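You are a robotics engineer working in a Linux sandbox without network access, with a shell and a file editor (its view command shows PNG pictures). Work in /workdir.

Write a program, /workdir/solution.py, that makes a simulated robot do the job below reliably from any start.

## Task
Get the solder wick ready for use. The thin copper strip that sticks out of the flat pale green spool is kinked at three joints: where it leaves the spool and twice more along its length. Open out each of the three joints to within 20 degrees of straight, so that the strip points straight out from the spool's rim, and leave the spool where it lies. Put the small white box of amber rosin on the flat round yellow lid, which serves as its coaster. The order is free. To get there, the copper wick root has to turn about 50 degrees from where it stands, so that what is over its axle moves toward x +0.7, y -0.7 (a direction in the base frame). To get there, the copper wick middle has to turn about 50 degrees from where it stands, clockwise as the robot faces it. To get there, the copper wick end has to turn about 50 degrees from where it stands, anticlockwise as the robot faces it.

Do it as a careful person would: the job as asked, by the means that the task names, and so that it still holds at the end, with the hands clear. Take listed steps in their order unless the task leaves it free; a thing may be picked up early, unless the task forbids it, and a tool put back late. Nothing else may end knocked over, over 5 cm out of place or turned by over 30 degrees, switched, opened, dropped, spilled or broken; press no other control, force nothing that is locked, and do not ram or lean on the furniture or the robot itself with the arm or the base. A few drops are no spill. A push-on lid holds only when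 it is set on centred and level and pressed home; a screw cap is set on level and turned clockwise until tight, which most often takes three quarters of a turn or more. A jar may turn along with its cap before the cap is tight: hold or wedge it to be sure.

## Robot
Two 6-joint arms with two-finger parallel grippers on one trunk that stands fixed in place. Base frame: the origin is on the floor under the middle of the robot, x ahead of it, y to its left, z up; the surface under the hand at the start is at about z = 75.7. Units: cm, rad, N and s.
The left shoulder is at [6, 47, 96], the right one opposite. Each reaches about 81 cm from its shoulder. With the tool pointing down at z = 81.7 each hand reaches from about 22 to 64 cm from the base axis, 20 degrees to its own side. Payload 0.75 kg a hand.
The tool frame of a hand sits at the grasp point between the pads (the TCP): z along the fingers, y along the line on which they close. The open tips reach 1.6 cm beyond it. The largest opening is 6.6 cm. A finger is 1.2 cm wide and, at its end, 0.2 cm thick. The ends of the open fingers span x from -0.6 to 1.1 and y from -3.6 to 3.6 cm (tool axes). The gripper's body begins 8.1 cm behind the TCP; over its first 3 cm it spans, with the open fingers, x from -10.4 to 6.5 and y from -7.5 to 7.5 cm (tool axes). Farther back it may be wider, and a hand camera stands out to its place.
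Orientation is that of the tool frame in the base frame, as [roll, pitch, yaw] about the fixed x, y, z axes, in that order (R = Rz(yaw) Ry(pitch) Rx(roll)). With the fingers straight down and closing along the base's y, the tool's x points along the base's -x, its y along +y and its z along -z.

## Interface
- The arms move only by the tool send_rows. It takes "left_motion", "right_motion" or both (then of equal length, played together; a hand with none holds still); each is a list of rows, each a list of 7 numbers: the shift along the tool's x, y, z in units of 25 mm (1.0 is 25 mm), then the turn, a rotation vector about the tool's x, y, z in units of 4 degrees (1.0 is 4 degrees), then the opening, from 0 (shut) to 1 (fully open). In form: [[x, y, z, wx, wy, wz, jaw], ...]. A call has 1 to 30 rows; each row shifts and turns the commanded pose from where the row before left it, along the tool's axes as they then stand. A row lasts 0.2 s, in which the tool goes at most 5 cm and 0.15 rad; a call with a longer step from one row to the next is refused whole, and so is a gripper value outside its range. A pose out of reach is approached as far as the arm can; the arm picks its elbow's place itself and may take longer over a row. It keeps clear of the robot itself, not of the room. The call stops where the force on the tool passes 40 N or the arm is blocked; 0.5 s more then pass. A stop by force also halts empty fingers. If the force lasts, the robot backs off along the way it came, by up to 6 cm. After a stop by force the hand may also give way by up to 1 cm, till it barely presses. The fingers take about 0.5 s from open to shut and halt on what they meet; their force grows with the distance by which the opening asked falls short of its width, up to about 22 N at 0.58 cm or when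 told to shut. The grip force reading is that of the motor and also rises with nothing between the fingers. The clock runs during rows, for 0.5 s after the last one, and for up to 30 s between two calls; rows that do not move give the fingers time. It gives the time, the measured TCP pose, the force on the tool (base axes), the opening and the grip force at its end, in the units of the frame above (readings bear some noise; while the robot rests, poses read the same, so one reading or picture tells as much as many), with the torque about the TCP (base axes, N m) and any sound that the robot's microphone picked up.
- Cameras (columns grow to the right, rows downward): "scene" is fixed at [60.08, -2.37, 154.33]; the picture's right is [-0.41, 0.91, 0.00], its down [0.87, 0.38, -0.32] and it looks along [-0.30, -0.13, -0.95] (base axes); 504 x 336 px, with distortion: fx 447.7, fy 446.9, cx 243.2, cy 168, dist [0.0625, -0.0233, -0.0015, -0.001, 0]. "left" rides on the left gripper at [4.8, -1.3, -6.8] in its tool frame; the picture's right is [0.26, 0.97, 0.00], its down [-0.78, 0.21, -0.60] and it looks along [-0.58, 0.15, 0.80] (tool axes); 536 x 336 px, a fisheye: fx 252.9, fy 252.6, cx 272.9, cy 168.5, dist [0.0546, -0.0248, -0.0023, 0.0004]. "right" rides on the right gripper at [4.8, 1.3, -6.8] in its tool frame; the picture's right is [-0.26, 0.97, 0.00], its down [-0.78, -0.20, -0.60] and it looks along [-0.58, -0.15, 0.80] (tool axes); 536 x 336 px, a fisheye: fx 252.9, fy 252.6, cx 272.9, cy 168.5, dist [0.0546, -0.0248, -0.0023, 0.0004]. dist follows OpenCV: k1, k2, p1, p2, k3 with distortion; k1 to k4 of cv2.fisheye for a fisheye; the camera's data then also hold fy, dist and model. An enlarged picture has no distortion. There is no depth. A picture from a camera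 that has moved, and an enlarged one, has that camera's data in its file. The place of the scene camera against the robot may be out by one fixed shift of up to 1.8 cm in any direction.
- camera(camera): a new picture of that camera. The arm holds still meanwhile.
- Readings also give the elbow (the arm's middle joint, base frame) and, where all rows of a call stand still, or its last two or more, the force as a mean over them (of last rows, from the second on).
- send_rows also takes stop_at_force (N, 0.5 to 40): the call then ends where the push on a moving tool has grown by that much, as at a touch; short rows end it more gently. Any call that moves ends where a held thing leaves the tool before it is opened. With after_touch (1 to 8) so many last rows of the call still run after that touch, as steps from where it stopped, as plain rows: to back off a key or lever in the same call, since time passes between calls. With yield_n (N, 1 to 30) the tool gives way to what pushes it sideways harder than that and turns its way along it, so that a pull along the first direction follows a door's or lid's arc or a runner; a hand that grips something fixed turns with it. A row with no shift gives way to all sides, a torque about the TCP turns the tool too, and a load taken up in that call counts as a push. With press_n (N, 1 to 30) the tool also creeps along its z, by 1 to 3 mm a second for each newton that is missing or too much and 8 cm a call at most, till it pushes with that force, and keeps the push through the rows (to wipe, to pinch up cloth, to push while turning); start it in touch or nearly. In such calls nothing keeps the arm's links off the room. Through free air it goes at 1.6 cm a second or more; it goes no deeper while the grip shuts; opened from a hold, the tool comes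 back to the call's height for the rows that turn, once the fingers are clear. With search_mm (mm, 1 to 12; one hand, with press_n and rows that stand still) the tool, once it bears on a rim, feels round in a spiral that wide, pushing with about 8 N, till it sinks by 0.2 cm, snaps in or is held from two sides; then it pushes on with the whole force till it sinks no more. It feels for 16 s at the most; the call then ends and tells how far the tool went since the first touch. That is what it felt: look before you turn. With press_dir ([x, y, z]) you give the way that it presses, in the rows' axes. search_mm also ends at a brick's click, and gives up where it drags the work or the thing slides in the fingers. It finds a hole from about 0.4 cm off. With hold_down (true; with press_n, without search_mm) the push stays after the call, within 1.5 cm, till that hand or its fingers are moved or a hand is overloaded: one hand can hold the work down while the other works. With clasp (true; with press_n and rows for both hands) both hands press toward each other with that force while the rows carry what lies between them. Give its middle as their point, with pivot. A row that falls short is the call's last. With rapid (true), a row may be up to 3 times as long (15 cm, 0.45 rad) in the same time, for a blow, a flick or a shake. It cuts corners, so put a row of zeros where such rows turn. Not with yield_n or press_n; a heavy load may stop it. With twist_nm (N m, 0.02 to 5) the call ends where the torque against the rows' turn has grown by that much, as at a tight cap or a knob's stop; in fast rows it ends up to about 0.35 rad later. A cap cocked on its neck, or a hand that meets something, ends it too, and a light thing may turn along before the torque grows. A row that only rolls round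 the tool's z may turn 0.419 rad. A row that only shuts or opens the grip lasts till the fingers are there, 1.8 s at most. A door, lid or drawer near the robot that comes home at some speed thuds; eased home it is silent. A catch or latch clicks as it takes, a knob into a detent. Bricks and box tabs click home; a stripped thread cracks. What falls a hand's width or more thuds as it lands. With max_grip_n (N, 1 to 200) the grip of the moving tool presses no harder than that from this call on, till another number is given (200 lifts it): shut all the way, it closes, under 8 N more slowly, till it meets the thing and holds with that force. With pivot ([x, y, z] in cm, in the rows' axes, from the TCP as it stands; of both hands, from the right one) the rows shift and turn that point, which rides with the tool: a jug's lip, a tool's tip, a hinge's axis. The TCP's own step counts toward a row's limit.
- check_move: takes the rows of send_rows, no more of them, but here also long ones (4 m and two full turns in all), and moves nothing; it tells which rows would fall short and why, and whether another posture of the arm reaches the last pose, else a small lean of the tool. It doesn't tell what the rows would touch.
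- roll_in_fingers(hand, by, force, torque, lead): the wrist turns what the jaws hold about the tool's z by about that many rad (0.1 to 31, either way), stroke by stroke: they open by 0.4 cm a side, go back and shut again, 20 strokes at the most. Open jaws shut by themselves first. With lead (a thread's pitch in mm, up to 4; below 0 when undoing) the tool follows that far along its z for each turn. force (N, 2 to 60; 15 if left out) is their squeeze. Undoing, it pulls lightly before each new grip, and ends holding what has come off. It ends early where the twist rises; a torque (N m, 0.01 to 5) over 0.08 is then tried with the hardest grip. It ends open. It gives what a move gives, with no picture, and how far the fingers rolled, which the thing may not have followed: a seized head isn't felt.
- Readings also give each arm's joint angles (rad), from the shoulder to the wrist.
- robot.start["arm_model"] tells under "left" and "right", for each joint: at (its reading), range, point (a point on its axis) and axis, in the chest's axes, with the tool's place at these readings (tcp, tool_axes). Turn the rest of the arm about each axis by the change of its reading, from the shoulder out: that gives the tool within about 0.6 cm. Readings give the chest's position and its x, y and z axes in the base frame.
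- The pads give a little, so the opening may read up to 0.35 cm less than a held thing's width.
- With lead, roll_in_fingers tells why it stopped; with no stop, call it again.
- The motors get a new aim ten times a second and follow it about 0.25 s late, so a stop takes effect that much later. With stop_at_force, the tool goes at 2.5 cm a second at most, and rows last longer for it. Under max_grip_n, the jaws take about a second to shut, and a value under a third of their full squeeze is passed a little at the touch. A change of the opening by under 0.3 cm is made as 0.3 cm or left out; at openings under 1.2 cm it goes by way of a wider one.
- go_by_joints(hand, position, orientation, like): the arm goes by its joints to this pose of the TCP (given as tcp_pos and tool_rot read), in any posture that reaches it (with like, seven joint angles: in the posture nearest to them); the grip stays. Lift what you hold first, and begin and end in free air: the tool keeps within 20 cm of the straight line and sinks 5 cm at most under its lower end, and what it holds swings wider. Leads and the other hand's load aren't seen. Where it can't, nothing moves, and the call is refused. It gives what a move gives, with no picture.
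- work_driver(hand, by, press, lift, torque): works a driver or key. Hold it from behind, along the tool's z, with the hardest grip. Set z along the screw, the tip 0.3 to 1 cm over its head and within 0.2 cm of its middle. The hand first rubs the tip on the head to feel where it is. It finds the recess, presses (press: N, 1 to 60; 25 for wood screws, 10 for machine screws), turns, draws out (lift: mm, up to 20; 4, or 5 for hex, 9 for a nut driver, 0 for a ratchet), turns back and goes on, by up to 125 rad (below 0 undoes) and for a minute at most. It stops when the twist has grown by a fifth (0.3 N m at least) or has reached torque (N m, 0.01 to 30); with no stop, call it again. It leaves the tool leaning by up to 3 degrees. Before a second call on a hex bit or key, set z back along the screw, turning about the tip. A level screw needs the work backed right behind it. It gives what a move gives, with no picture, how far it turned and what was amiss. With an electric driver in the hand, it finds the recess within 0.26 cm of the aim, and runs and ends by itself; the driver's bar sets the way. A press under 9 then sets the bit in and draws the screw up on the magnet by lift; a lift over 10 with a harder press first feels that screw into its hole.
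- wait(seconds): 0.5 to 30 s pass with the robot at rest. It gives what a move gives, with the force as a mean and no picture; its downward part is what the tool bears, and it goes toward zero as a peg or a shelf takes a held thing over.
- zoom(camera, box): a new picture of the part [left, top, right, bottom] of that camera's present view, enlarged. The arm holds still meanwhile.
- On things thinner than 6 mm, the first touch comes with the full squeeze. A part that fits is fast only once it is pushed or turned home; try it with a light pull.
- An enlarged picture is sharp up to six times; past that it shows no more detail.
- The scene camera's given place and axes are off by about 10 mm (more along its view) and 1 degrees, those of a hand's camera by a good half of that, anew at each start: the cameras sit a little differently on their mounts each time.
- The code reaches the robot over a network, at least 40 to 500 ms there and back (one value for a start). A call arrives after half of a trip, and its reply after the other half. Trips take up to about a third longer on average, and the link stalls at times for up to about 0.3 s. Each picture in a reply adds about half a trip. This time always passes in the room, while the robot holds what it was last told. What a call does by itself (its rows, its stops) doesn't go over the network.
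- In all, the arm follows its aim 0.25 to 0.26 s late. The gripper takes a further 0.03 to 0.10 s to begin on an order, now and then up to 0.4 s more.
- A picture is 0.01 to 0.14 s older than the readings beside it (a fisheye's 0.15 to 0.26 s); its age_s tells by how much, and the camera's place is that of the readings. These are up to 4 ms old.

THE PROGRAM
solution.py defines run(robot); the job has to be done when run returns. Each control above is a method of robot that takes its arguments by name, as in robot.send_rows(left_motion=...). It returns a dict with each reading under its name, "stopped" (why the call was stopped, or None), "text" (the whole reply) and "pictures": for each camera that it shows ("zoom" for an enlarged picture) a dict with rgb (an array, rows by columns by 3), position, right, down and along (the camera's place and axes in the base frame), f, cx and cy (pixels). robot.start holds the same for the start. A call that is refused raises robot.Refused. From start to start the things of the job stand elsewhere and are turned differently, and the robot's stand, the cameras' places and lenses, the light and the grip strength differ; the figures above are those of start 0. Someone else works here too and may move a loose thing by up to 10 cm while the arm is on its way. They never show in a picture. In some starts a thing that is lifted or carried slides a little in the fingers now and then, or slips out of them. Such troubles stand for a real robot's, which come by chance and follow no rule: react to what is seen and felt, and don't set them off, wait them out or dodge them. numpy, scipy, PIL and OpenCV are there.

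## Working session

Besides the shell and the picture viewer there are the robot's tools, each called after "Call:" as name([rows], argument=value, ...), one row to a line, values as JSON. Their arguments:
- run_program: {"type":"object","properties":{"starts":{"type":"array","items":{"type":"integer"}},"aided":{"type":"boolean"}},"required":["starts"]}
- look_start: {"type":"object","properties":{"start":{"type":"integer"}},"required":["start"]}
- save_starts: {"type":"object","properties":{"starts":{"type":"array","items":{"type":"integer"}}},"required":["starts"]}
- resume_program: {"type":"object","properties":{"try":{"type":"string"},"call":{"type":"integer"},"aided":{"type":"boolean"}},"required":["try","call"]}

Start 0 reads:
clock: 0.0
left_tcp_pos: [34.92, 5.7, 96.94]
left_tool_rot: [3.131, -0.009, 3.138]
left_contact_force: [-0.4, 0.6, -0.4]
left_torque: [-0.08, -0.08, 0.02]
left_grip_width: 6.61
left_gripper_force: 0.1
left_joint angles: [0.96, 0.548, 0.0, 1.073, 0.002, 1.532, 0.956]
left_elbow: [17.9, 30.0, 118.49]
right_tcp_pos: [36.42, -32.23, 100.55]
right_tool_rot: [-3.14, -0.007, -3.142]
right_contact_force: [0.6, -0.2, 1.3]
right_torque: [-0.01, 0.06, 0.01]
right_grip_width: 6.61
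right_gripper_force: 0.1
right_joint angles: [0.452, -0.047, 0.0, 1.81, 0.002, 1.388, 0.45]
right_elbow: [10.1, -45.02, 126.29]
chest position: [0.01, 0.0, 96.01]
chest axes: [[1.0, -0.0002, 0.0], [0.0002, 1.0, 0.0], [0.0, 0.0, 1.0]]
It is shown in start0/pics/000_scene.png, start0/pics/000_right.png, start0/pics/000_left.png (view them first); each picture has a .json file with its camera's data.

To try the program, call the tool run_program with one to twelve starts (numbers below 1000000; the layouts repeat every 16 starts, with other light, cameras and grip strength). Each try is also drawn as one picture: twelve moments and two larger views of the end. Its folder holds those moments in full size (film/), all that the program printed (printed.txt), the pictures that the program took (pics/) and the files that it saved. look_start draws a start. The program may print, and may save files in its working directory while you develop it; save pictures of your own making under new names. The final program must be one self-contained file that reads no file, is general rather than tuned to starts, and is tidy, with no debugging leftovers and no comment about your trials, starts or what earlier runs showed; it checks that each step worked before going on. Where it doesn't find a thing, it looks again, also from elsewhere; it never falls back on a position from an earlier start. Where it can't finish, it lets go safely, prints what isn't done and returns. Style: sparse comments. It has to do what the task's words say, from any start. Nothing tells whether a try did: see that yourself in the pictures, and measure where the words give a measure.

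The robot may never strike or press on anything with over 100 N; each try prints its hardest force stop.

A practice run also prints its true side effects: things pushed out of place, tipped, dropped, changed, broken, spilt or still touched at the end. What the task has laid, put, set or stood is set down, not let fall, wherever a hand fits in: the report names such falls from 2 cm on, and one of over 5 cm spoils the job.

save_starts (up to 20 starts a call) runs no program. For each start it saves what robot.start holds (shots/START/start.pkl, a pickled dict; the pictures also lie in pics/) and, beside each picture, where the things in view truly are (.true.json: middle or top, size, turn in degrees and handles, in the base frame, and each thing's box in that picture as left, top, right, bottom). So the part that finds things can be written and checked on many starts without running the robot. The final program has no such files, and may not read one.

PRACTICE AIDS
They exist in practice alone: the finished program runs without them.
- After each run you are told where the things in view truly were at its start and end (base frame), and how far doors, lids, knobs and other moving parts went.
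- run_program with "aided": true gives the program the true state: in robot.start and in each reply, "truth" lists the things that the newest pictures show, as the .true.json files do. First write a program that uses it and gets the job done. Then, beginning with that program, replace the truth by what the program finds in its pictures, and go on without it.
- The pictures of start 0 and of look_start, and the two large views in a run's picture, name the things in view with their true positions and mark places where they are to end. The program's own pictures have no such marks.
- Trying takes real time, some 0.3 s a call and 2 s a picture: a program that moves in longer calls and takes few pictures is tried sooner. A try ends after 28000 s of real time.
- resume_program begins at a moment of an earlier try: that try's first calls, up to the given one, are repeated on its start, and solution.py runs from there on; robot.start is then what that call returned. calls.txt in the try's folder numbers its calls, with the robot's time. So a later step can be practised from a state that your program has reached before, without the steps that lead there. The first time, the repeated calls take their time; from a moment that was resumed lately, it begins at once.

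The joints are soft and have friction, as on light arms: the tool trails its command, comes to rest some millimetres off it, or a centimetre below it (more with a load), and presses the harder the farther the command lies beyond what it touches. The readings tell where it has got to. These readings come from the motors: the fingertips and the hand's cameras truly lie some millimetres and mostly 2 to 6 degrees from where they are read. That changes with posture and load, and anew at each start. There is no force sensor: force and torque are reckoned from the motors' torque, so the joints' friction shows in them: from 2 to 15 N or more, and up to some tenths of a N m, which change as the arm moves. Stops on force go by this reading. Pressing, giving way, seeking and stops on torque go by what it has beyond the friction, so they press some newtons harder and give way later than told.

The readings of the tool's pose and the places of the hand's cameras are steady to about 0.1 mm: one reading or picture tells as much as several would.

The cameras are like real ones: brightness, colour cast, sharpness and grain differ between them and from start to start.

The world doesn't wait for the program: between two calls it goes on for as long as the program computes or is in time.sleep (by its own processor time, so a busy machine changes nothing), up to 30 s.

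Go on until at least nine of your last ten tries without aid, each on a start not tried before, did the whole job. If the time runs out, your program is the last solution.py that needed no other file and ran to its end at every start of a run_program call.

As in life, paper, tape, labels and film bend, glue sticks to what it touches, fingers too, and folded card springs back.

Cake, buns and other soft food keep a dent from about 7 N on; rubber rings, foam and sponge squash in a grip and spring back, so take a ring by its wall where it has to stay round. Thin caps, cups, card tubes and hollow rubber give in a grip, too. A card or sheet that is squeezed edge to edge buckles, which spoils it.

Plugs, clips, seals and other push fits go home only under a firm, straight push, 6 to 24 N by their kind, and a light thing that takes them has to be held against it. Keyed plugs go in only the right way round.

```bash
cd /workdir; ls -laR . | head -50; cat start0/pics/*.json
```

```text
.:
total 16
drwxr-xr-x  4 agent agent 4096 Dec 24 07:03 .
drwxr-xr-x 22 root  root  4096 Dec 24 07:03 ..
drwxr-xr-x  2 agent agent 4096 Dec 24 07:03 pics
drwxr-xr-x  3 agent agent 4096 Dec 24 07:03 start0

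./pics:
total 8
drwxr-xr-x 2 agent agent 4096 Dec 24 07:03 .
drwxr-xr-x 4 agent agent 4096 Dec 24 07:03 ..

./start0:
total 12
drwxr-xr-x 3 agent agent 4096 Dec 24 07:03 .
drwxr-xr-x 4 agent agent 4096 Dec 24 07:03 ..
drwxr-xr-x 2 agent agent 4096 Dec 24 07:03 pics

./start0/pics:
total 824
drwxr-xr-x 2 agent agent   4096 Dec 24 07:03 .
drwxr-xr-x 3 agent agent   4096 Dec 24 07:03 ..
-rw-r--r-- 1 agent agent    272 Jan  1  1970 000_left.json
-rw-r--r-- 1 agent agent 297557 Jan  1  1970 000_left.png
-rw-r--r-- 1 agent agent    275 Jan  1  1970 000_right.json
-rw-r--r-- 1 agent agent 295127 Jan  1  1970 000_right.png
-rw-r--r-- 1 agent agent    274 Jan  1  1970 000_scene.json
-rw-r--r-- 1 agent agent 222885 Jan  1  1970 000_scene.png
{"position": [30.26, 4.35, 103.78], "right": [-0.2538, 0.9672, 0.0108], "down": [0.7816, 0.1985, 0.5914], "along": [0.5699, 0.1585, -0.8063], "f": 252.9, "cx": 272.9, "cy": 168.5, "fy": 252.6, "dist": [0.0546, -0.0248, -0.0023, 0.0004], "model": "fisheye", "age_s": 0.195}{"position": [31.73, -30.91, 107.42], "right": [0.2542, 0.9671, -0.006], "down": [0.7802, -0.2014, 0.5922], "along": [0.5715, -0.1553, -0.8058], "f": 252.9, "cx": 272.9, "cy": 168.5, "fy": 252.6, "dist": [0.0546, -0.0248, -0.0023, 0.0004], "model": "fisheye", "age_s": 0.215}{"position": [60.08, -2.37, 154.33], "right": [-0.405, 0.9143, 0.0], "down": [0.8651, 0.3832, -0.3237], "along": [-0.2959, -0.1311, -0.9462], "f": 447.7, "cx": 243.2, "cy": 168.0, "fy": 446.9, "dist": [0.0625, -0.0233, -0.0015, -0.001, 0], "model": "radial", "age_s": 0.024}
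```

View /workdir/start0/pics/000_scene.png

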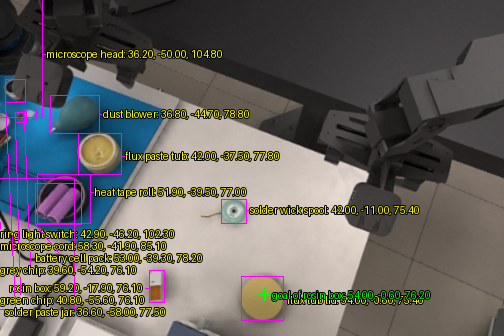

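View /workdir/start0/pics/000_right.png

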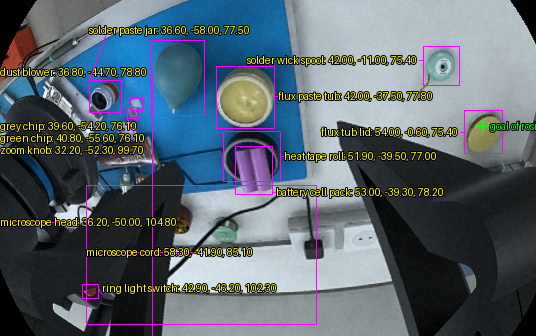

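View /workdir/start0/pics/000_left.png

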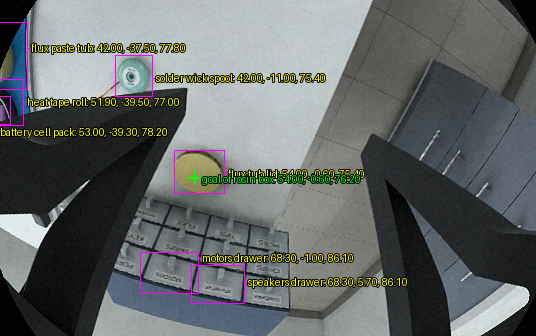

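Call:
save_starts(starts=[0,1,2,3,4,5,6,7,8,9,10,11,12,13,14,15])

```text
shots/0: start.pkl, pics/000_scene.true.json, pics/000_right.true.json, pics/000_left.true.json
shots/1: start.pkl, pics/000_scene.true.json, pics/000_right.true.json, pics/000_left.true.json
shots/2: start.pkl, pics/000_scene.true.json, pics/000_right.true.json, pics/000_left.true.json
shots/3: start.pkl, pics/000_scene.true.json, pics/000_right.true.json, pics/000_left.true.json
shots/4: start.pkl, pics/000_scene.true.json, pics/000_right.true.json, pics/000_left.true.json
shots/5: start.pkl, pics/000_scene.true.json, pics/000_right.true.json, pics/000_left.true.json
shots/6: start.pkl, pics/000_scene.true.json, pics/000_right.true.json, pics/000_left.true.json
shots/7: start.pkl, pics/000_scene.true.json, pics/000_right.true.json, pics/000_left.true.json
shots/8: start.pkl, pics/000_scene.true.json, pics/000_right.true.json, pics/000_left.true.json
shots/9: start.pkl, pics/000_scene.true.json, pics/000_right.true.json, pics/000_left.true.json
shots/10: start.pkl, pics/000_scene.true.json, pics/000_right.true.json, pics/000_left.true.json
shots/11: start.pkl, pics/000_scene.true.json, pics/000_right.true.json, pics/000_left.true.json
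shots/12: start.pkl, pics/000_scene.true.json, pics/000_right.true.json, pics/000_left.true.json
shots/13: start.pkl, pics/000_scene.true.json, pics/000_right.true.json, pics/000_left.true.json
shots/14: start.pkl, pics/000_scene.true.json, pics/000_right.true.json, pics/000_left.true.json
shots/15: start.pkl, pics/000_scene.true.json, pics/000_right.true.json, pics/000_left.true.json
```

```bash
cd /workdir; ls -R shots/0; python3 -m json.tool shots/0/pics/000_scene.true.json | tr -d ' \n' | sed 's/},{/},\n{/g'; echo; python3 -c "
import pickle
s=pickle.load(open('shots/0/start.pkl','rb'))
for k,v in s.items():
    if k=='pictures':
        for c,p in v.items(): print(c,{a:(b if a!='rgb' else b.shape) for a,b in p.items()})
    else: print(k,v)
"; nproc; free -g; python3 --version; pip list 2>/dev/null
```

```text
shots/0:
pics
start.pkl

shots/0/pics:
000_left.json
000_left.png
000_left.true.json
000_right.json
000_right.png
000_right.true.json
000_scene.json
000_scene.png
000_scene.true.json
{"time_s":0.0,"things":[{"name":"rosinbox","centre":[59.2,-17.9,76.1],"size":[4.8,2.0,2.2],"yaw":27.0,"tilt":0,"foot_top_z":[75.0,77.2],"box":[149,270,164,302]},
{"name":"fluxtublid","centre":[54.0,-0.6,75.4],"size":[7.1,7.1,0.9],"yaw":-90.0,"tilt":0,"foot_top_z":[75.0,75.9],"box":[241,276,283,320]},
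{"name":"ringlightswitch","centre":[42.9,-46.2,102.3],"handles":[[42.9,-45.8,102.4]],"moves":"turns","axis":[1.0,0.0,0.0],"pivot":[42.9,-47.3,101.8],"now":44.0,"shut_open":[0.0,44.0],"box":[-20,65,-12,71]},
{"name":"microscopehead","centre":[36.2,-50.0,104.8],"moves":"slides","axis":[0.0,0.0,1.0],"now":-0.0,"shut_open":[-2.0,2.0],"box":[-21,-6,42,117]},
{"name":"zoomknob","centre":[32.2,-52.3,99.7],"handles":[[32.1,-52.5,99.7]],"moves":"turns","axis":[0.28,0.96,0.0],"pivot":[32.4,-51.3,99.7],"now":0.0,"shut_open":[0.0,270.0]},
{"name":"fluxpastetub","centre":[42.0,-37.5,77.8],"size":[6.9,6.9,3.6],"yaw":105.0,"tilt":0,"foot_top_z":[76.0,79.6],"box":[78,133,121,174]},
{"name":"dustblower","centre":[36.8,-44.7,78.8],"corners":[[41.1,-46.2,78.8],[34.7,-41.6,78.7],[33.6,-45.6,79.0],[40.9,-47.3,78.3]],"top_z":81.7,"box":[50,95,99,133]},
{"name":"solderwickspool","centre":[42.0,-11.0,75.4],"size":[4.6,4.4,0.8],"yaw":-90.0,"tilt":0,"foot_top_z":[75.0,75.8],"box":[221,199,246,223]},
{"name":"microscopecord","centre":[58.3,-41.9,85.1],"corners":[[69.5,-32.5,80.3],[62.7,-32.4,76.6],[45.8,-49.5,101.8],[45.8,-49.5,101.8]],"top_z":101.8,"box":[-20,178,74,309]},
{"name":"batterycellpack","centre":[53.0,-39.3,78.2],"size":[4.4,2.2,6.5],"yaw":-90.0,"tilt":68,"foot_top_z":[76.0,80.5],"box":[35,183,81,224]},
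{"name":"heattaperoll","centre":[51.9,-39.5,77.0],"size":[8.4,8.4,2.0],"yaw":-90.0,"tilt":0,"foot_top_z":[76.0,78.0],"box":[37,174,90,223]},
{"name":"greychip","centre":[39.6,-54.2,76.1],"size":[1.5,1.5,0.1],"yaw":-94.0,"tilt":5,"foot_top_z":[76.0,76.3],"box":[24,109,36,119]},
{"name":"greenchip","centre":[40.8,-55.6,76.1],"size":[1.5,1.5,0.1],"yaw":-94.0,"tilt":0,"foot_top_z":[76.0,76.1],"box":[15,112,26,122]},
{"name":"solderpastejar","centre":[36.6,-58.0,77.5],"size":[3.4,3.4,3.1],"yaw":10.0,"tilt":0,"foot_top_z":[76.0,79.1],"box":[5,79,25,102]},
{"name":"speakersdrawer","centre":[68.3,5.7,86.1],"handles":[[61.3,5.7,86.1]],"moves":"slides","axis":[-1.0,0.0,0.0],"now":0.0,"shut_open":[0.0,9.5]},
{"name":"motorsdrawer","centre":[68.3,-1.0,86.1],"handles":[[61.3,-1.0,86.1]],"moves":"slides","axis":[-1.0,0.0,0.0],"now":0.0,"shut_open":[0.0,9.5]}]}
stopped None
text clock: 0.0
left_tcp_pos: [34.92, 5.7, 96.94]
left_tool_rot: [3.131, -0.009, 3.138]
left_contact_force: [-0.4, 0.6, -0.4]
left_torque: [-0.08, -0.08, 0.02]
left_grip_width: 6.61
left_gripper_force: 0.1
left_joint angles: [0.96, 0.548, 0.0, 1.073, 0.002, 1.532, 0.956]
left_elbow: [17.9, 30.0, 118.49]
right_tcp_pos: [36.42, -32.23, 100.55]
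right_tool_rot: [-3.14, -0.007, -3.142]
right_contact_force: [0.6, -0.2, 1.3]
right_torque: [-0.01, 0.06, 0.01]
right_grip_width: 6.61
right_gripper_force: 0.1
right_joint angles: [0.452, -0.047, 0.0, 1.81, 0.002, 1.388, 0.45]
right_elbow: [10.1, -45.02, 126.29]
chest position: [0.01, 0.0, 96.01]
chest axes: [[1.0, -0.0002, 0.0], [0.0002, 1.0, 0.0], [0.0, 0.0, 1.0]]
clock 0.0
left_tcp_pos [34.92, 5.7, 96.94]
left_tool_rot [3.131, -0.009, 3.138]
left_contact_force [-0.4, 0.6, -0.4]
left_torque [-0.08, -0.08, 0.02]
left_grip_width 6.61
left_gripper_force 0.1
left_joint angles [0.96, 0.548, 0.0, 1.073, 0.002, 1.532, 0.956]
left_elbow [17.9, 30.0, 118.49]
right_tcp_pos [36.42, -32.23, 100.55]
right_tool_rot [-3.14, -0.007, -3.142]
right_contact_force [0.6, -0.2, 1.3]
right_torque [-0.01, 0.06, 0.01]
right_grip_width 6.61
right_gripper_force 0.1
right_joint angles [0.452, -0.047, 0.0, 1.81, 0.002, 1.388, 0.45]
right_elbow [10.1, -45.02, 126.29]
chest position [0.01, 0.0, 96.01]
chest axes [[1.0, -0.0002, 0.0], [0.0002, 1.0, 0.0], [0.0, 0.0, 1.0]]
scene {'position': array([ 60.08,  -2.37, 154.33]), 'right': array([-0.405 ,  0.9143,  0.    ]), 'down': array([ 0.8651,  0.3832, -0.3237]), 'along': array([-0.2959, -0.1311, -0.9462]), 'f': 447.7, 'cx': 243.2, 'cy': 168.0, 'fy': 446.9, 'dist': array([ 0.0625, -0.0233, -0.0015, -0.001 ,  0.    ]), 'model': 'radial', 'age_s': 0.024, 'rgb': (336, 504, 3)}
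right {'position': array([ 31.73, -30.91, 107.42]), 'right': array([ 0.2542,  0.9671, -0.006 ]), 'down': array([ 0.7802, -0.2014,  0.5922]), 'along': array([ 0.5715, -0.1553, -0.8058]), 'f': 252.9, 'cx': 272.9, 'cy': 168.5, 'fy': 252.6, 'dist': array([ 0.0546, -0.0248, -0.0023,  0.0004]), 'model': 'fisheye', 'age_s': 0.215, 'rgb': (336, 536, 3)}
left {'position': array([ 30.26,   4.35, 103.78]), 'right': array([-0.2538,  0.9672,  0.0108]), 'down': array([0.7816, 0.1985, 0.5914]), 'along': array([ 0.5699,  0.1585, -0.8063]), 'f': 252.9, 'cx': 272.9, 'cy': 168.5, 'fy': 252.6, 'dist': array([ 0.0546, -0.0248, -0.0023,  0.0004]), 'model': 'fisheye', 'age_s': 0.195, 'rgb': (336, 536, 3)}
arm_model {'left': {'at': [0.95941, 0.54891, 0.0, 1.07408, 0.00192, 1.53292, 0.95609], 'range': [[-3.05433, 3.05433], [-1.81514, 1.22173], [0.0, 0.0], [0.03491, 3.10669], [-3.05433, 3.05433], [-1.8326, 2.19911], [-3.05433, 3.05433]], 'point': [[6.0, 47.0, -4.8], [6.0, 47.0, 0.0], [6.0, 47.0, 0.0], [17.9, 30.02, 22.49], [29.36, 13.67, 21.44], [35.1, 5.49, 20.92], [34.99, 5.6, 10.45]], 'axis': [[0.0, 0.0, -1.0], [0.8189, 0.574, 0.0], [0.0, 0.0, 0.0], [0.8189, 0.574, 0.0], [-0.5732, 0.8178, 0.0522], [0.8188, 0.5741, -0.0019], [0.0097, -0.0106, 0.9999]], 'slides': [False, False, False, False, False, False, False], 'tcp': [34.91, 5.7, 0.95], 'tool_axes': [[-1.0, 0.0024, 0.0089], [0.0025, 0.9999, 0.0106], [-0.0089, 0.0106, -0.9999]]}, 'right': {'at': [0.45152, -0.04782, 0.0, 1.81008, 0.00122, 1.38719, 0.44942], 'range': [[-3.05433, 3.05433], [-1.81514, 1.22173], [0.0, 0.0], [0.03491, 3.10669], [-3.05433, 3.05433], [-1.8326, 2.19911], [-3.05433, 3.05433]], 'point': [[6.0, -47.0, -4.81], [6.0, -47.0, 0.0], [6.0, -47.0, 0.0], [10.06, -45.03, 30.25], [27.73, -36.46, 26.45], [36.56, -32.18, 24.54], [36.48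, -32.2, 14.07]], 'axis': [[0.0, 0.0, 1.0], [-0.4364, 0.8998, 0.0], [0.0, 0.0, 0.0], [-0.4364, 0.8998, 0.0], [0.8833, 0.4284, -0.1903], [-0.4362, 0.8999, 0.0013], [-0.0076, -0.0023, -1.0]], 'slides': [False, False, False, False, False, False, False], 'tcp': [36.42, -32.22, 4.57], 'tool_axes': [[-1.0, -0.0011, 0.0068], [-0.0011, 1.0, -0.0023], [-0.0068, -0.0023, -1.0]]}}
2
               total        used        free      shared  buff/cache   available
Mem:               3           0           3           0           0           3
Swap:              0           0           0
Python 3.13.15
```

```bash
cd /workdir; python3 -c "
import cv2,numpy as np,json,pickle
for g in range(4):
    ims=[]
    for s in range(g*4,g*4+4):
        im=cv2.imread(f'shots/{s}/pics/000_scene.png'); im=cv2.resize(im,None,fx=1.5,fy=1.5,interpolation=cv2.INTER_CUBIC)
        cv2.putText(im,str(s),(5,25),0,1,(0,0,255),2); ims.append(im)
    cv2.imwrite(f'/tmp/m{g}.png',np.vstack([np.hstack(ims[:2]),np.hstack(ims[2:])]))
names=set()
for s in range(16):
    st=pickle.load(open(f'shots/{s}/start.pkl','rb'))
    print(s,'L',st['left_tcp_pos'],'R',st['right_tcp_pos'],'cam',st['pictures']['scene']['position'], st['chest position'], st['pictures']['scene']['f'])
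    seen={}
    for c in ['scene','left','right']:
        for t in json.load(open(f'shots/{s}/pics/000_{c}.true.json'))['things']:
            seen.setdefault(t['name'],t); names.add(t['name'])
    for n,t in seen.items():
        if any(k in n for k in ['rosin','wick','lid']): print('   ',t)
print(names)
import scipy,PIL;print(cv2.__version__,np.__version__,scipy.__version__)
"
```

```text
0 L [34.92, 5.7, 96.94] R [36.42, -32.23, 100.55] cam [ 60.08  -2.37 154.33] [0.01, 0.0, 96.01] 447.7
    {'name': 'rosin box', 'centre': [59.2, -17.9, 76.1], 'size': [4.8, 2.0, 2.2], 'yaw': 27.0, 'tilt': 0, 'foot_top_z': [75.0, 77.2], 'box': [149, 270, 164, 302]}
    {'name': 'flux tub lid', 'centre': [54.0, -0.6, 75.4], 'size': [7.1, 7.1, 0.9], 'yaw': -90.0, 'tilt': 0, 'foot_top_z': [75.0, 75.9], 'box': [241, 276, 283, 320]}
    {'name': 'solder wick spool', 'centre': [42.0, -11.0, 75.4], 'size': [4.6, 4.4, 0.8], 'yaw': -90.0, 'tilt': 0, 'foot_top_z': [75.0, 75.8], 'box': [221, 199, 246, 223]}
1 L [34.81, 6.27, 96.42] R [36.77, -19.55, 98.95] cam [ 27.66 -11.32 153.62] [0.0, -0.0, 96.02] 447.7
    {'name': 'rosin box', 'centre': [55.8, -6.5, 76.1], 'size': [4.8, 2.0, 2.2], 'yaw': 11.0, 'tilt': 0, 'foot_top_z': [75.0, 77.2], 'box': [291, 137, 312, 167]}
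    {'name': 'flux tub lid', 'centre': [55.5, 0.0, 75.4], 'size': [7.1, 7.1, 0.9], 'yaw': -90.0, 'tilt': 0, 'foot_top_z': [75.0, 75.9], 'box': [252, 119, 290, 156]}
    {'name': 'solder wick spool', 'centre': [47.0, -6.0, 75.4], 'size': [4.6, 4.4, 0.8], 'yaw': -90.0, 'tilt': 0, 'foot_top_z': [75.0, 75.8], 'box': [262, 179, 287, 202]}
2 L [37.16, 19.18, 98.22] R [39.33, -14.41, 96.69] cam [ 29.    -6.43 155.76] [0.01, -0.02, 95.99] 432.6
    {'name': 'rosin box', 'centre': [60.0, 5.8, 76.1], 'size': [4.8, 2.0, 2.2], 'yaw': -143.0, 'tilt': 0, 'foot_top_z': [75.0, 77.2], 'box': [296, 139, 309, 167]}
    {'name': 'flux tub lid', 'centre': [59.0, 14.4, 75.4], 'size': [7.1, 7.1, 0.9], 'yaw': -90.0, 'tilt': 0, 'foot_top_z': [75.0, 75.9], 'box': [249, 114, 285, 148]}
    {'name': 'solder wick spool', 'centre': [47.0, 4.0, 75.4], 'size': [4.6, 4.4, 0.8], 'yaw': -90.0, 'tilt': 0, 'foot_top_z': [75.0, 75.8], 'box': [254, 196, 277, 219]}
    {'name': 'paste jar lid', 'centre': [48.5, -43.1, 76.4], 'size': [3.6, 3.5, 0.8], 'yaw': -90.0, 'tilt': 180, 'foot_top_z': [76.0, 76.7]}
3 L [32.34, 14.49, 104.15] R [38.2, -16.89, 94.52] cam [ 23.7   12.62 150.94] [-0.02, -0.02, 95.99] 447.7
    {'name': 'rosin box', 'centre': [40.9, -5.8, 76.1], 'size': [4.8, 2.0, 2.2], 'yaw': -147.0, 'tilt': 0, 'foot_top_z': [75.0, 77.2], 'box': [255, 180, 285, 203]}
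    {'name': 'flux tub lid', 'centre': [54.1, 5.0, 75.4], 'size': [7.1, 7.1, 0.9], 'yaw': -90.0, 'tilt': 0, 'foot_top_z': [75.0, 75.9], 'box': [158, 154, 198, 192]}
    {'name': 'solder wick spool', 'centre': [47.0, -1.0, 75.4], 'size': [4.6, 4.4, 0.8], 'yaw': -90.0, 'tilt': 0, 'foot_top_z': [75.0, 75.8], 'box': [215, 171, 241, 195]}
    {'name': 'paste jar lid', 'centre': [48.5, -48.1, 76.4], 'size': [3.6, 3.5, 0.8], 'yaw': -90.0, 'tilt': 180, 'foot_top_z': [76.0, 76.7]}
4 L [29.04, 0.17, 105.07] R [39.06, -32.68, 96.83] cam [ 38.07 -19.22 158.5 ] [0.01, -0.0, 95.98] 447.7
    {'name': 'copper wick middle', 'centre': [39.4, -14.2, 76.5], 'moves': 'turns', 'axis': [-0.72, -0.69, -0.08], 'pivot': [38.9, -13.6, 76.5], 'now': -50.0, 'shut_open': [-60.0, 60.0]}
    {'name': 'rosin box', 'centre': [47.1, -16.3, 76.1], 'size': [4.8, 2.0, 2.2], 'yaw': -48.0, 'tilt': 0, 'foot_top_z': [75.0, 77.2], 'box': [274, 217, 300, 245]}
    {'name': 'flux tub lid', 'centre': [53.3, -5.0, 75.4], 'size': [7.1, 7.1, 0.9], 'yaw': -90.0, 'tilt': 0, 'foot_top_z': [75.0, 75.9], 'box': [307, 157, 346, 196]}
    {'name': 'solder wick spool', 'centre': [37.0, -11.0, 75.4], 'size': [4.6, 4.4, 0.8], 'yaw': -90.0, 'tilt': 0, 'foot_top_z': [75.0, 75.8], 'box': [224, 183, 248, 208]}
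    {'name': 'paste jar lid', 'centre': [38.5, -58.1, 76.4], 'size': [3.6, 3.5, 0.8], 'yaw': -90.0, 'tilt': 180, 'foot_top_z': [76.0, 76.7]}
5 L [34.56, 7.64, 97.09] R [34.7, -23.38, 103.61] cam [ 42.01 -21.86 157.15] [0.01, -0.0, 96.01] 447.7
    {'name': 'rosin box', 'centre': [57.7, -20.1, 76.1], 'size': [4.8, 2.0, 2.2], 'yaw': 74.0, 'tilt': 0, 'foot_top_z': [75.0, 77.2], 'box': [312, 239, 333, 269]}
    {'name': 'flux tub lid', 'centre': [56.0, -5.0, 75.4], 'size': [7.1, 7.1, 0.9], 'yaw': -90.0, 'tilt': 0, 'foot_top_z': [75.0, 75.9], 'box': [297, 153, 335, 191]}
    {'name': 'solder wick spool', 'centre': [47.0, -11.0, 75.4], 'size': [4.6, 4.4, 0.8], 'yaw': -90.0, 'tilt': 0, 'foot_top_z': [75.0, 75.8], 'box': [254, 188, 278, 212]}
6 L [34.77, 6.49, 96.6] R [35.3, -22.32, 95.29] cam [ 37.58 -11.64 157.49] [0.01, 0.0, 96.0] 447.7
    {'name': 'rosin box', 'centre': [49.6, -9.1, 76.1], 'size': [4.8, 2.0, 2.2], 'yaw': -59.0, 'tilt': 0, 'foot_top_z': [75.0, 77.2], 'box': [291, 213, 315, 241]}
    {'name': 'flux tub lid', 'centre': [54.0, 4.2, 75.4], 'size': [7.1, 7.1, 0.9], 'yaw': -90.0, 'tilt': 0, 'foot_top_z': [75.0, 75.9], 'box': [308, 139, 347, 177]}
    {'name': 'solder wick spool', 'centre': [42.0, -6.0, 75.4], 'size': [4.6, 4.4, 0.8], 'yaw': -90.0, 'tilt': 0, 'foot_top_z': [75.0, 75.8], 'box': [251, 196, 275, 221]}
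7 L [41.51, 4.79, 95.29] R [45.1, -30.5, 99.78] cam [ 48.49  -6.48 156.31] [-0.01, 0.01, 96.0] 447.7
    {'name': 'copper wick middle', 'centre': [44.4, -9.2, 76.5], 'moves': 'turns', 'axis': [-0.72, -0.69, -0.08], 'pivot': [43.9, -8.6, 76.5], 'now': -50.0, 'shut_open': [-60.0, 60.0]}
    {'name': 'copper wick end', 'centre': [45.3, -10.2, 77.2], 'moves': 'turns', 'axis': [-0.78, -0.62, -0.08], 'pivot': [45.0, -9.7, 76.5], 'now': 50.0, 'shut_open': [-60.0, 60.0]}
    {'name': 'rosin box', 'centre': [53.2, -21.9, 76.1], 'size': [4.8, 2.0, 2.2], 'yaw': 33.0, 'tilt': 0, 'foot_top_z': [75.0, 77.2], 'box': [143, 259, 167, 289]}
    {'name': 'flux tub lid', 'centre': [50.9, 0.0, 75.4], 'size': [7.1, 7.1, 0.9], 'yaw': -90.0, 'tilt': 0, 'foot_top_z': [75.0, 75.9], 'box': [259, 254, 299, 296]}
    {'name': 'solder wick spool', 'centre': [42.0, -6.0, 75.4], 'size': [4.6, 4.4, 0.8], 'yaw': -90.0, 'tilt': 0, 'foot_top_z': [75.0, 75.8], 'box': [239, 209, 264, 234]}
8 L [35.13, 4.19, 101.26] R [35.53, -34.38, 98.59] cam [ 18.15 -15.23 154.45] [-0.02, -0.01, 96.0] 436.7
    {'name': 'rosin box', 'centre': [56.8, -9.5, 76.1], 'size': [4.8, 2.0, 2.2], 'yaw': 110.0, 'tilt': 0, 'foot_top_z': [75.0, 77.2], 'box': [216, 108, 242, 128]}
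    {'name': 'flux tub lid', 'centre': [54.0, -1.1, 75.4], 'size': [7.1, 7.1, 0.9], 'yaw': -90.0, 'tilt': 0, 'foot_top_z': [75.0, 75.9], 'box': [168, 112, 205, 146]}
    {'name': 'solder wick spool', 'centre': [42.0, -11.0, 75.4], 'size': [4.6, 4.4, 0.8], 'yaw': -90.0, 'tilt': 0, 'foot_top_z': [75.0, 75.8], 'box': [218, 179, 242, 202]}
    {'name': 'paste jar lid', 'centre': [43.5, -58.1, 76.4], 'size': [3.6, 3.5, 0.8], 'yaw': -90.0, 'tilt': 180, 'foot_top_z': [76.0, 76.7]}
9 L [37.85, 17.91, 98.83] R [32.89, -13.1, 94.9] cam [ 60.45  -4.15 150.76] [0.0, -0.02, 95.98] 447.7
    {'name': 'copper wick end', 'centre': [45.3, -0.2, 77.2], 'moves': 'turns', 'axis': [-0.78, -0.62, -0.08], 'pivot': [45.0, 0.3, 76.5], 'now': 50.0, 'shut_open': [-60.0, 60.0]}
    {'name': 'rosin box', 'centre': [49.7, 2.0, 76.1], 'size': [4.8, 2.0, 2.2], 'yaw': -106.0, 'tilt': 0, 'foot_top_z': [75.0, 77.2], 'box': [250, 269, 282, 287]}
    {'name': 'flux tub lid', 'centre': [51.0, 10.0, 75.4], 'size': [7.1, 7.1, 0.9], 'yaw': -90.0, 'tilt': 0, 'foot_top_z': [75.0, 75.9], 'box': [291, 245, 336, 291]}
    {'name': 'solder wick spool', 'centre': [42.0, 4.0, 75.4], 'size': [4.6, 4.4, 0.8], 'yaw': -90.0, 'tilt': 0, 'foot_top_z': [75.0, 75.8], 'box': [245, 218, 272, 245]}
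10 L [34.65, 7.33, 99.45] R [36.65, -20.08, 95.42] cam [ 31.59   0.95 155.84] [0.02, 0.01, 96.01] 438.3
    {'name': 'rosin box', 'centre': [49.8, -20.0, 76.1], 'size': [4.8, 2.0, 2.2], 'yaw': 146.0, 'tilt': 0, 'foot_top_z': [75.0, 77.2], 'box': [326, 108, 348, 138]}
    {'name': 'flux tub lid', 'centre': [59.0, 3.4, 75.4], 'size': [7.1, 7.1, 0.9], 'yaw': -90.0, 'tilt': 0, 'foot_top_z': [75.0, 75.9], 'box': [191, 80, 228, 117]}
    {'name': 'solder wick spool', 'centre': [47.0, -6.0, 75.4], 'size': [4.6, 4.4, 0.8], 'yaw': -90.0, 'tilt': 0, 'foot_top_z': [75.0, 75.8], 'box': [255, 139, 279, 161]}
    {'name': 'paste jar lid', 'centre': [48.5, -53.1, 76.4], 'size': [3.6, 3.5, 0.8], 'yaw': -90.0, 'tilt': 180, 'foot_top_z': [76.0, 76.7], 'box': [501, 94, 505, 109]}
11 L [41.33, 6.64, 94.79] R [41.28, -31.56, 102.32] cam [ 22.31 -22.56 156.56] [0.01, 0.0, 96.0] 447.7
    {'name': 'copper wick root', 'centre': [43.5, -8.2, 75.9], 'moves': 'turns', 'axis': [-0.67, -0.74, 0.0], 'pivot': [43.1, -7.9, 75.3], 'now': 49.9, 'shut_open': [-60.0, 60.0]}
    {'name': 'copper wick middle', 'centre': [44.4, -9.2, 76.5], 'moves': 'turns', 'axis': [-0.72, -0.69, -0.08], 'pivot': [43.9, -8.6, 76.5], 'now': -50.0, 'shut_open': [-60.0, 60.0]}
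    {'name': 'copper wick end', 'centre': [45.3, -10.2, 77.2], 'moves': 'turns', 'axis': [-0.78, -0.62, -0.08], 'pivot': [45.0, -9.7, 76.5], 'now': 50.0, 'shut_open': [-60.0, 60.0]}
    {'name': 'rosin box', 'centre': [53.5, -9.7, 76.1], 'size': [4.8, 2.0, 2.2], 'yaw': -71.0, 'tilt': 0, 'foot_top_z': [75.0, 77.2], 'box': [265, 171, 292, 191]}
    {'name': 'flux tub lid', 'centre': [54.0, 3.5, 75.4], 'size': [7.1, 7.1, 0.9], 'yaw': -90.0, 'tilt': 0, 'foot_top_z': [75.0, 75.9], 'box': [208, 131, 243, 163]}
    {'name': 'solder wick spool', 'centre': [42.0, -6.0, 75.4], 'size': [4.6, 4.4, 0.8], 'yaw': -90.0, 'tilt': 0, 'foot_top_z': [75.0, 75.8], 'box': [217, 207, 241, 230]}
12 L [41.66, 3.71, 94.45] R [36.61, -29.36, 104.17] cam [ 19.88 -26.88 151.46] [-0.0, -0.01, 96.0] 447.7
    {'name': 'copper wick root', 'centre': [43.5, -13.2, 75.9], 'moves': 'turns', 'axis': [-0.67, -0.74, 0.0], 'pivot': [43.1, -12.9, 75.3], 'now': 49.9, 'shut_open': [-60.0, 60.0]}
    {'name': 'copper wick middle', 'centre': [44.4, -14.2, 76.5], 'moves': 'turns', 'axis': [-0.72, -0.69, -0.08], 'pivot': [43.9, -13.6, 76.5], 'now': -50.0, 'shut_open': [-60.0, 60.0]}
    {'name': 'copper wick end', 'centre': [45.3, -15.2, 77.2], 'moves': 'turns', 'axis': [-0.78, -0.62, -0.08], 'pivot': [45.0, -14.7, 76.5], 'now': 50.0, 'shut_open': [-60.0, 60.0]}
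    {'name': 'rosin box', 'centre': [42.5, -17.6, 76.1], 'size': [4.8, 2.0, 2.2], 'yaw': -67.0, 'tilt': 0, 'foot_top_z': [75.0, 77.2], 'box': [313, 245, 346, 273]}
    {'name': 'flux tub lid', 'centre': [51.1, -5.0, 75.4], 'size': [7.1, 7.1, 0.9], 'yaw': -90.0, 'tilt': 0, 'foot_top_z': [75.0, 75.9], 'box': [299, 162, 338, 198]}
    {'name': 'solder wick spool', 'centre': [42.0, -11.0, 75.4], 'size': [4.6, 4.4, 0.8], 'yaw': -90.0, 'tilt': 0, 'foot_top_z': [75.0, 75.8], 'box': [289, 220, 314, 245]}
13 L [33.72, 10.79, 104.57] R [32.61, -13.67, 103.63] cam [ 68.88  -3.   189.35] [-0.01, 0.0, 95.98] 447.7
    {'name': 'rosin box', 'centre': [57.0, -14.3, 76.1], 'size': [4.8, 2.0, 2.2], 'yaw': -171.0, 'tilt': 0, 'foot_top_z': [75.0, 77.2], 'box': [193, 233, 206, 255]}
    {'name': 'flux tub lid', 'centre': [56.0, 5.0, 75.4], 'size': [7.1, 7.1, 0.9], 'yaw': -90.0, 'tilt': 0, 'foot_top_z': [75.0, 75.9], 'box': [262, 221, 291, 249]}
    {'name': 'solder wick spool', 'centre': [47.0, -1.0, 75.4], 'size': [4.6, 4.4, 0.8], 'yaw': -90.0, 'tilt': 0, 'foot_top_z': [75.0, 75.8], 'box': [241, 194, 259, 211]}
14 L [37.44, 18.59, 95.93] R [37.96, -17.48, 98.55] cam [ 58.49  16.34 154.23] [0.0, -0.0, 96.02] 440.1
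    {'name': 'copper wick end', 'centre': [45.3, -0.2, 77.2], 'moves': 'turns', 'axis': [-0.78, -0.62, -0.08], 'pivot': [45.0, 0.3, 76.5], 'now': 50.0, 'shut_open': [-60.0, 60.0]}
    {'name': 'rosin box', 'centre': [48.2, 4.0, 76.1], 'size': [4.8, 2.0, 2.2], 'yaw': 21.0, 'tilt': 0, 'foot_top_z': [75.0, 77.2], 'box': [216, 226, 237, 258]}
    {'name': 'flux tub lid', 'centre': [57.8, 10.0, 75.4], 'size': [7.1, 7.1, 0.9], 'yaw': -90.0, 'tilt': 0, 'foot_top_z': [75.0, 75.9], 'box': [196, 286, 239, 332]}
    {'name': 'solder wick spool', 'centre': [42.0, 4.0, 75.4], 'size': [4.6, 4.4, 0.8], 'yaw': -90.0, 'tilt': 0, 'foot_top_z': [75.0, 75.8], 'box': [236, 205, 261, 228]}
    {'name': 'paste jar lid', 'centre': [43.5, -43.1, 76.4], 'size': [3.6, 3.5, 0.8], 'yaw': -90.0, 'tilt': 180, 'foot_top_z': [76.0, 76.7], 'box': [50, 71, 69, 87]}
15 L [40.94, 27.38, 95.85] R [28.5, -5.08, 94.49] cam [ 59.73  22.3  150.34] [-0.01, 0.0, 96.01] 447.7
    {'name': 'copper wick root', 'centre': [43.5, 6.7, 75.9], 'moves': 'turns', 'axis': [-0.67, -0.74, 0.0], 'pivot': [43.1, 7.1, 75.3], 'now': 49.9, 'shut_open': [-60.0, 60.0]}
    {'name': 'copper wick middle', 'centre': [44.4, 5.8, 76.5], 'moves': 'turns', 'axis': [-0.72, -0.69, -0.08], 'pivot': [43.9, 6.4, 76.5], 'now': -50.0, 'shut_open': [-60.0, 60.0]}
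    {'name': 'copper wick end', 'centre': [45.3, 4.8, 77.2], 'moves': 'turns', 'axis': [-0.78, -0.62, -0.08], 'pivot': [45.0, 5.3, 76.5], 'now': 50.0, 'shut_open': [-60.0, 60.0]}
    {'name': 'rosin box', 'centre': [52.6, 7.8, 76.1], 'size': [4.8, 2.0, 2.2], 'yaw': -156.0, 'tilt': 0, 'foot_top_z': [75.0, 77.2], 'box': [194, 262, 212, 295]}
    {'name': 'flux tub lid', 'centre': [49.7, 15.0, 75.4], 'size': [7.1, 7.1, 0.9], 'yaw': -90.0, 'tilt': 0, 'foot_top_z': [75.0, 75.9], 'box': [227, 266, 270, 310]}
    {'name': 'solder wick spool', 'centre': [42.0, 9.0, 75.4], 'size': [4.6, 4.4, 0.8], 'yaw': -90.0, 'tilt': 0, 'foot_top_z': [75.0, 75.8], 'box': [230, 220, 255, 245]}
{'solder wick spool', 'microscope head', 'rosin box', 'microscope cord', 'ports drawer', 'parts cabinet', 'heat tape roll', 'dust blower', 'chips drawer', 'shields drawer', 'copper wick middle', 'paste jar lid', 'solder paste jar', 'keys drawer', 'ring light thumbscrew', 'focus knob', 'flux paste tub', 'copper wick root', 'cameras drawer', 'battery cell pack', 'green chip', 'zoom knob', 'motors drawer', 'flux tub lid', 'copper wick end', 'trays drawer', 'ring light switch', 'grey chip', 'speakers drawer', 'microscope plug'}
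4.12.0 2.3.5 1.16.1
```

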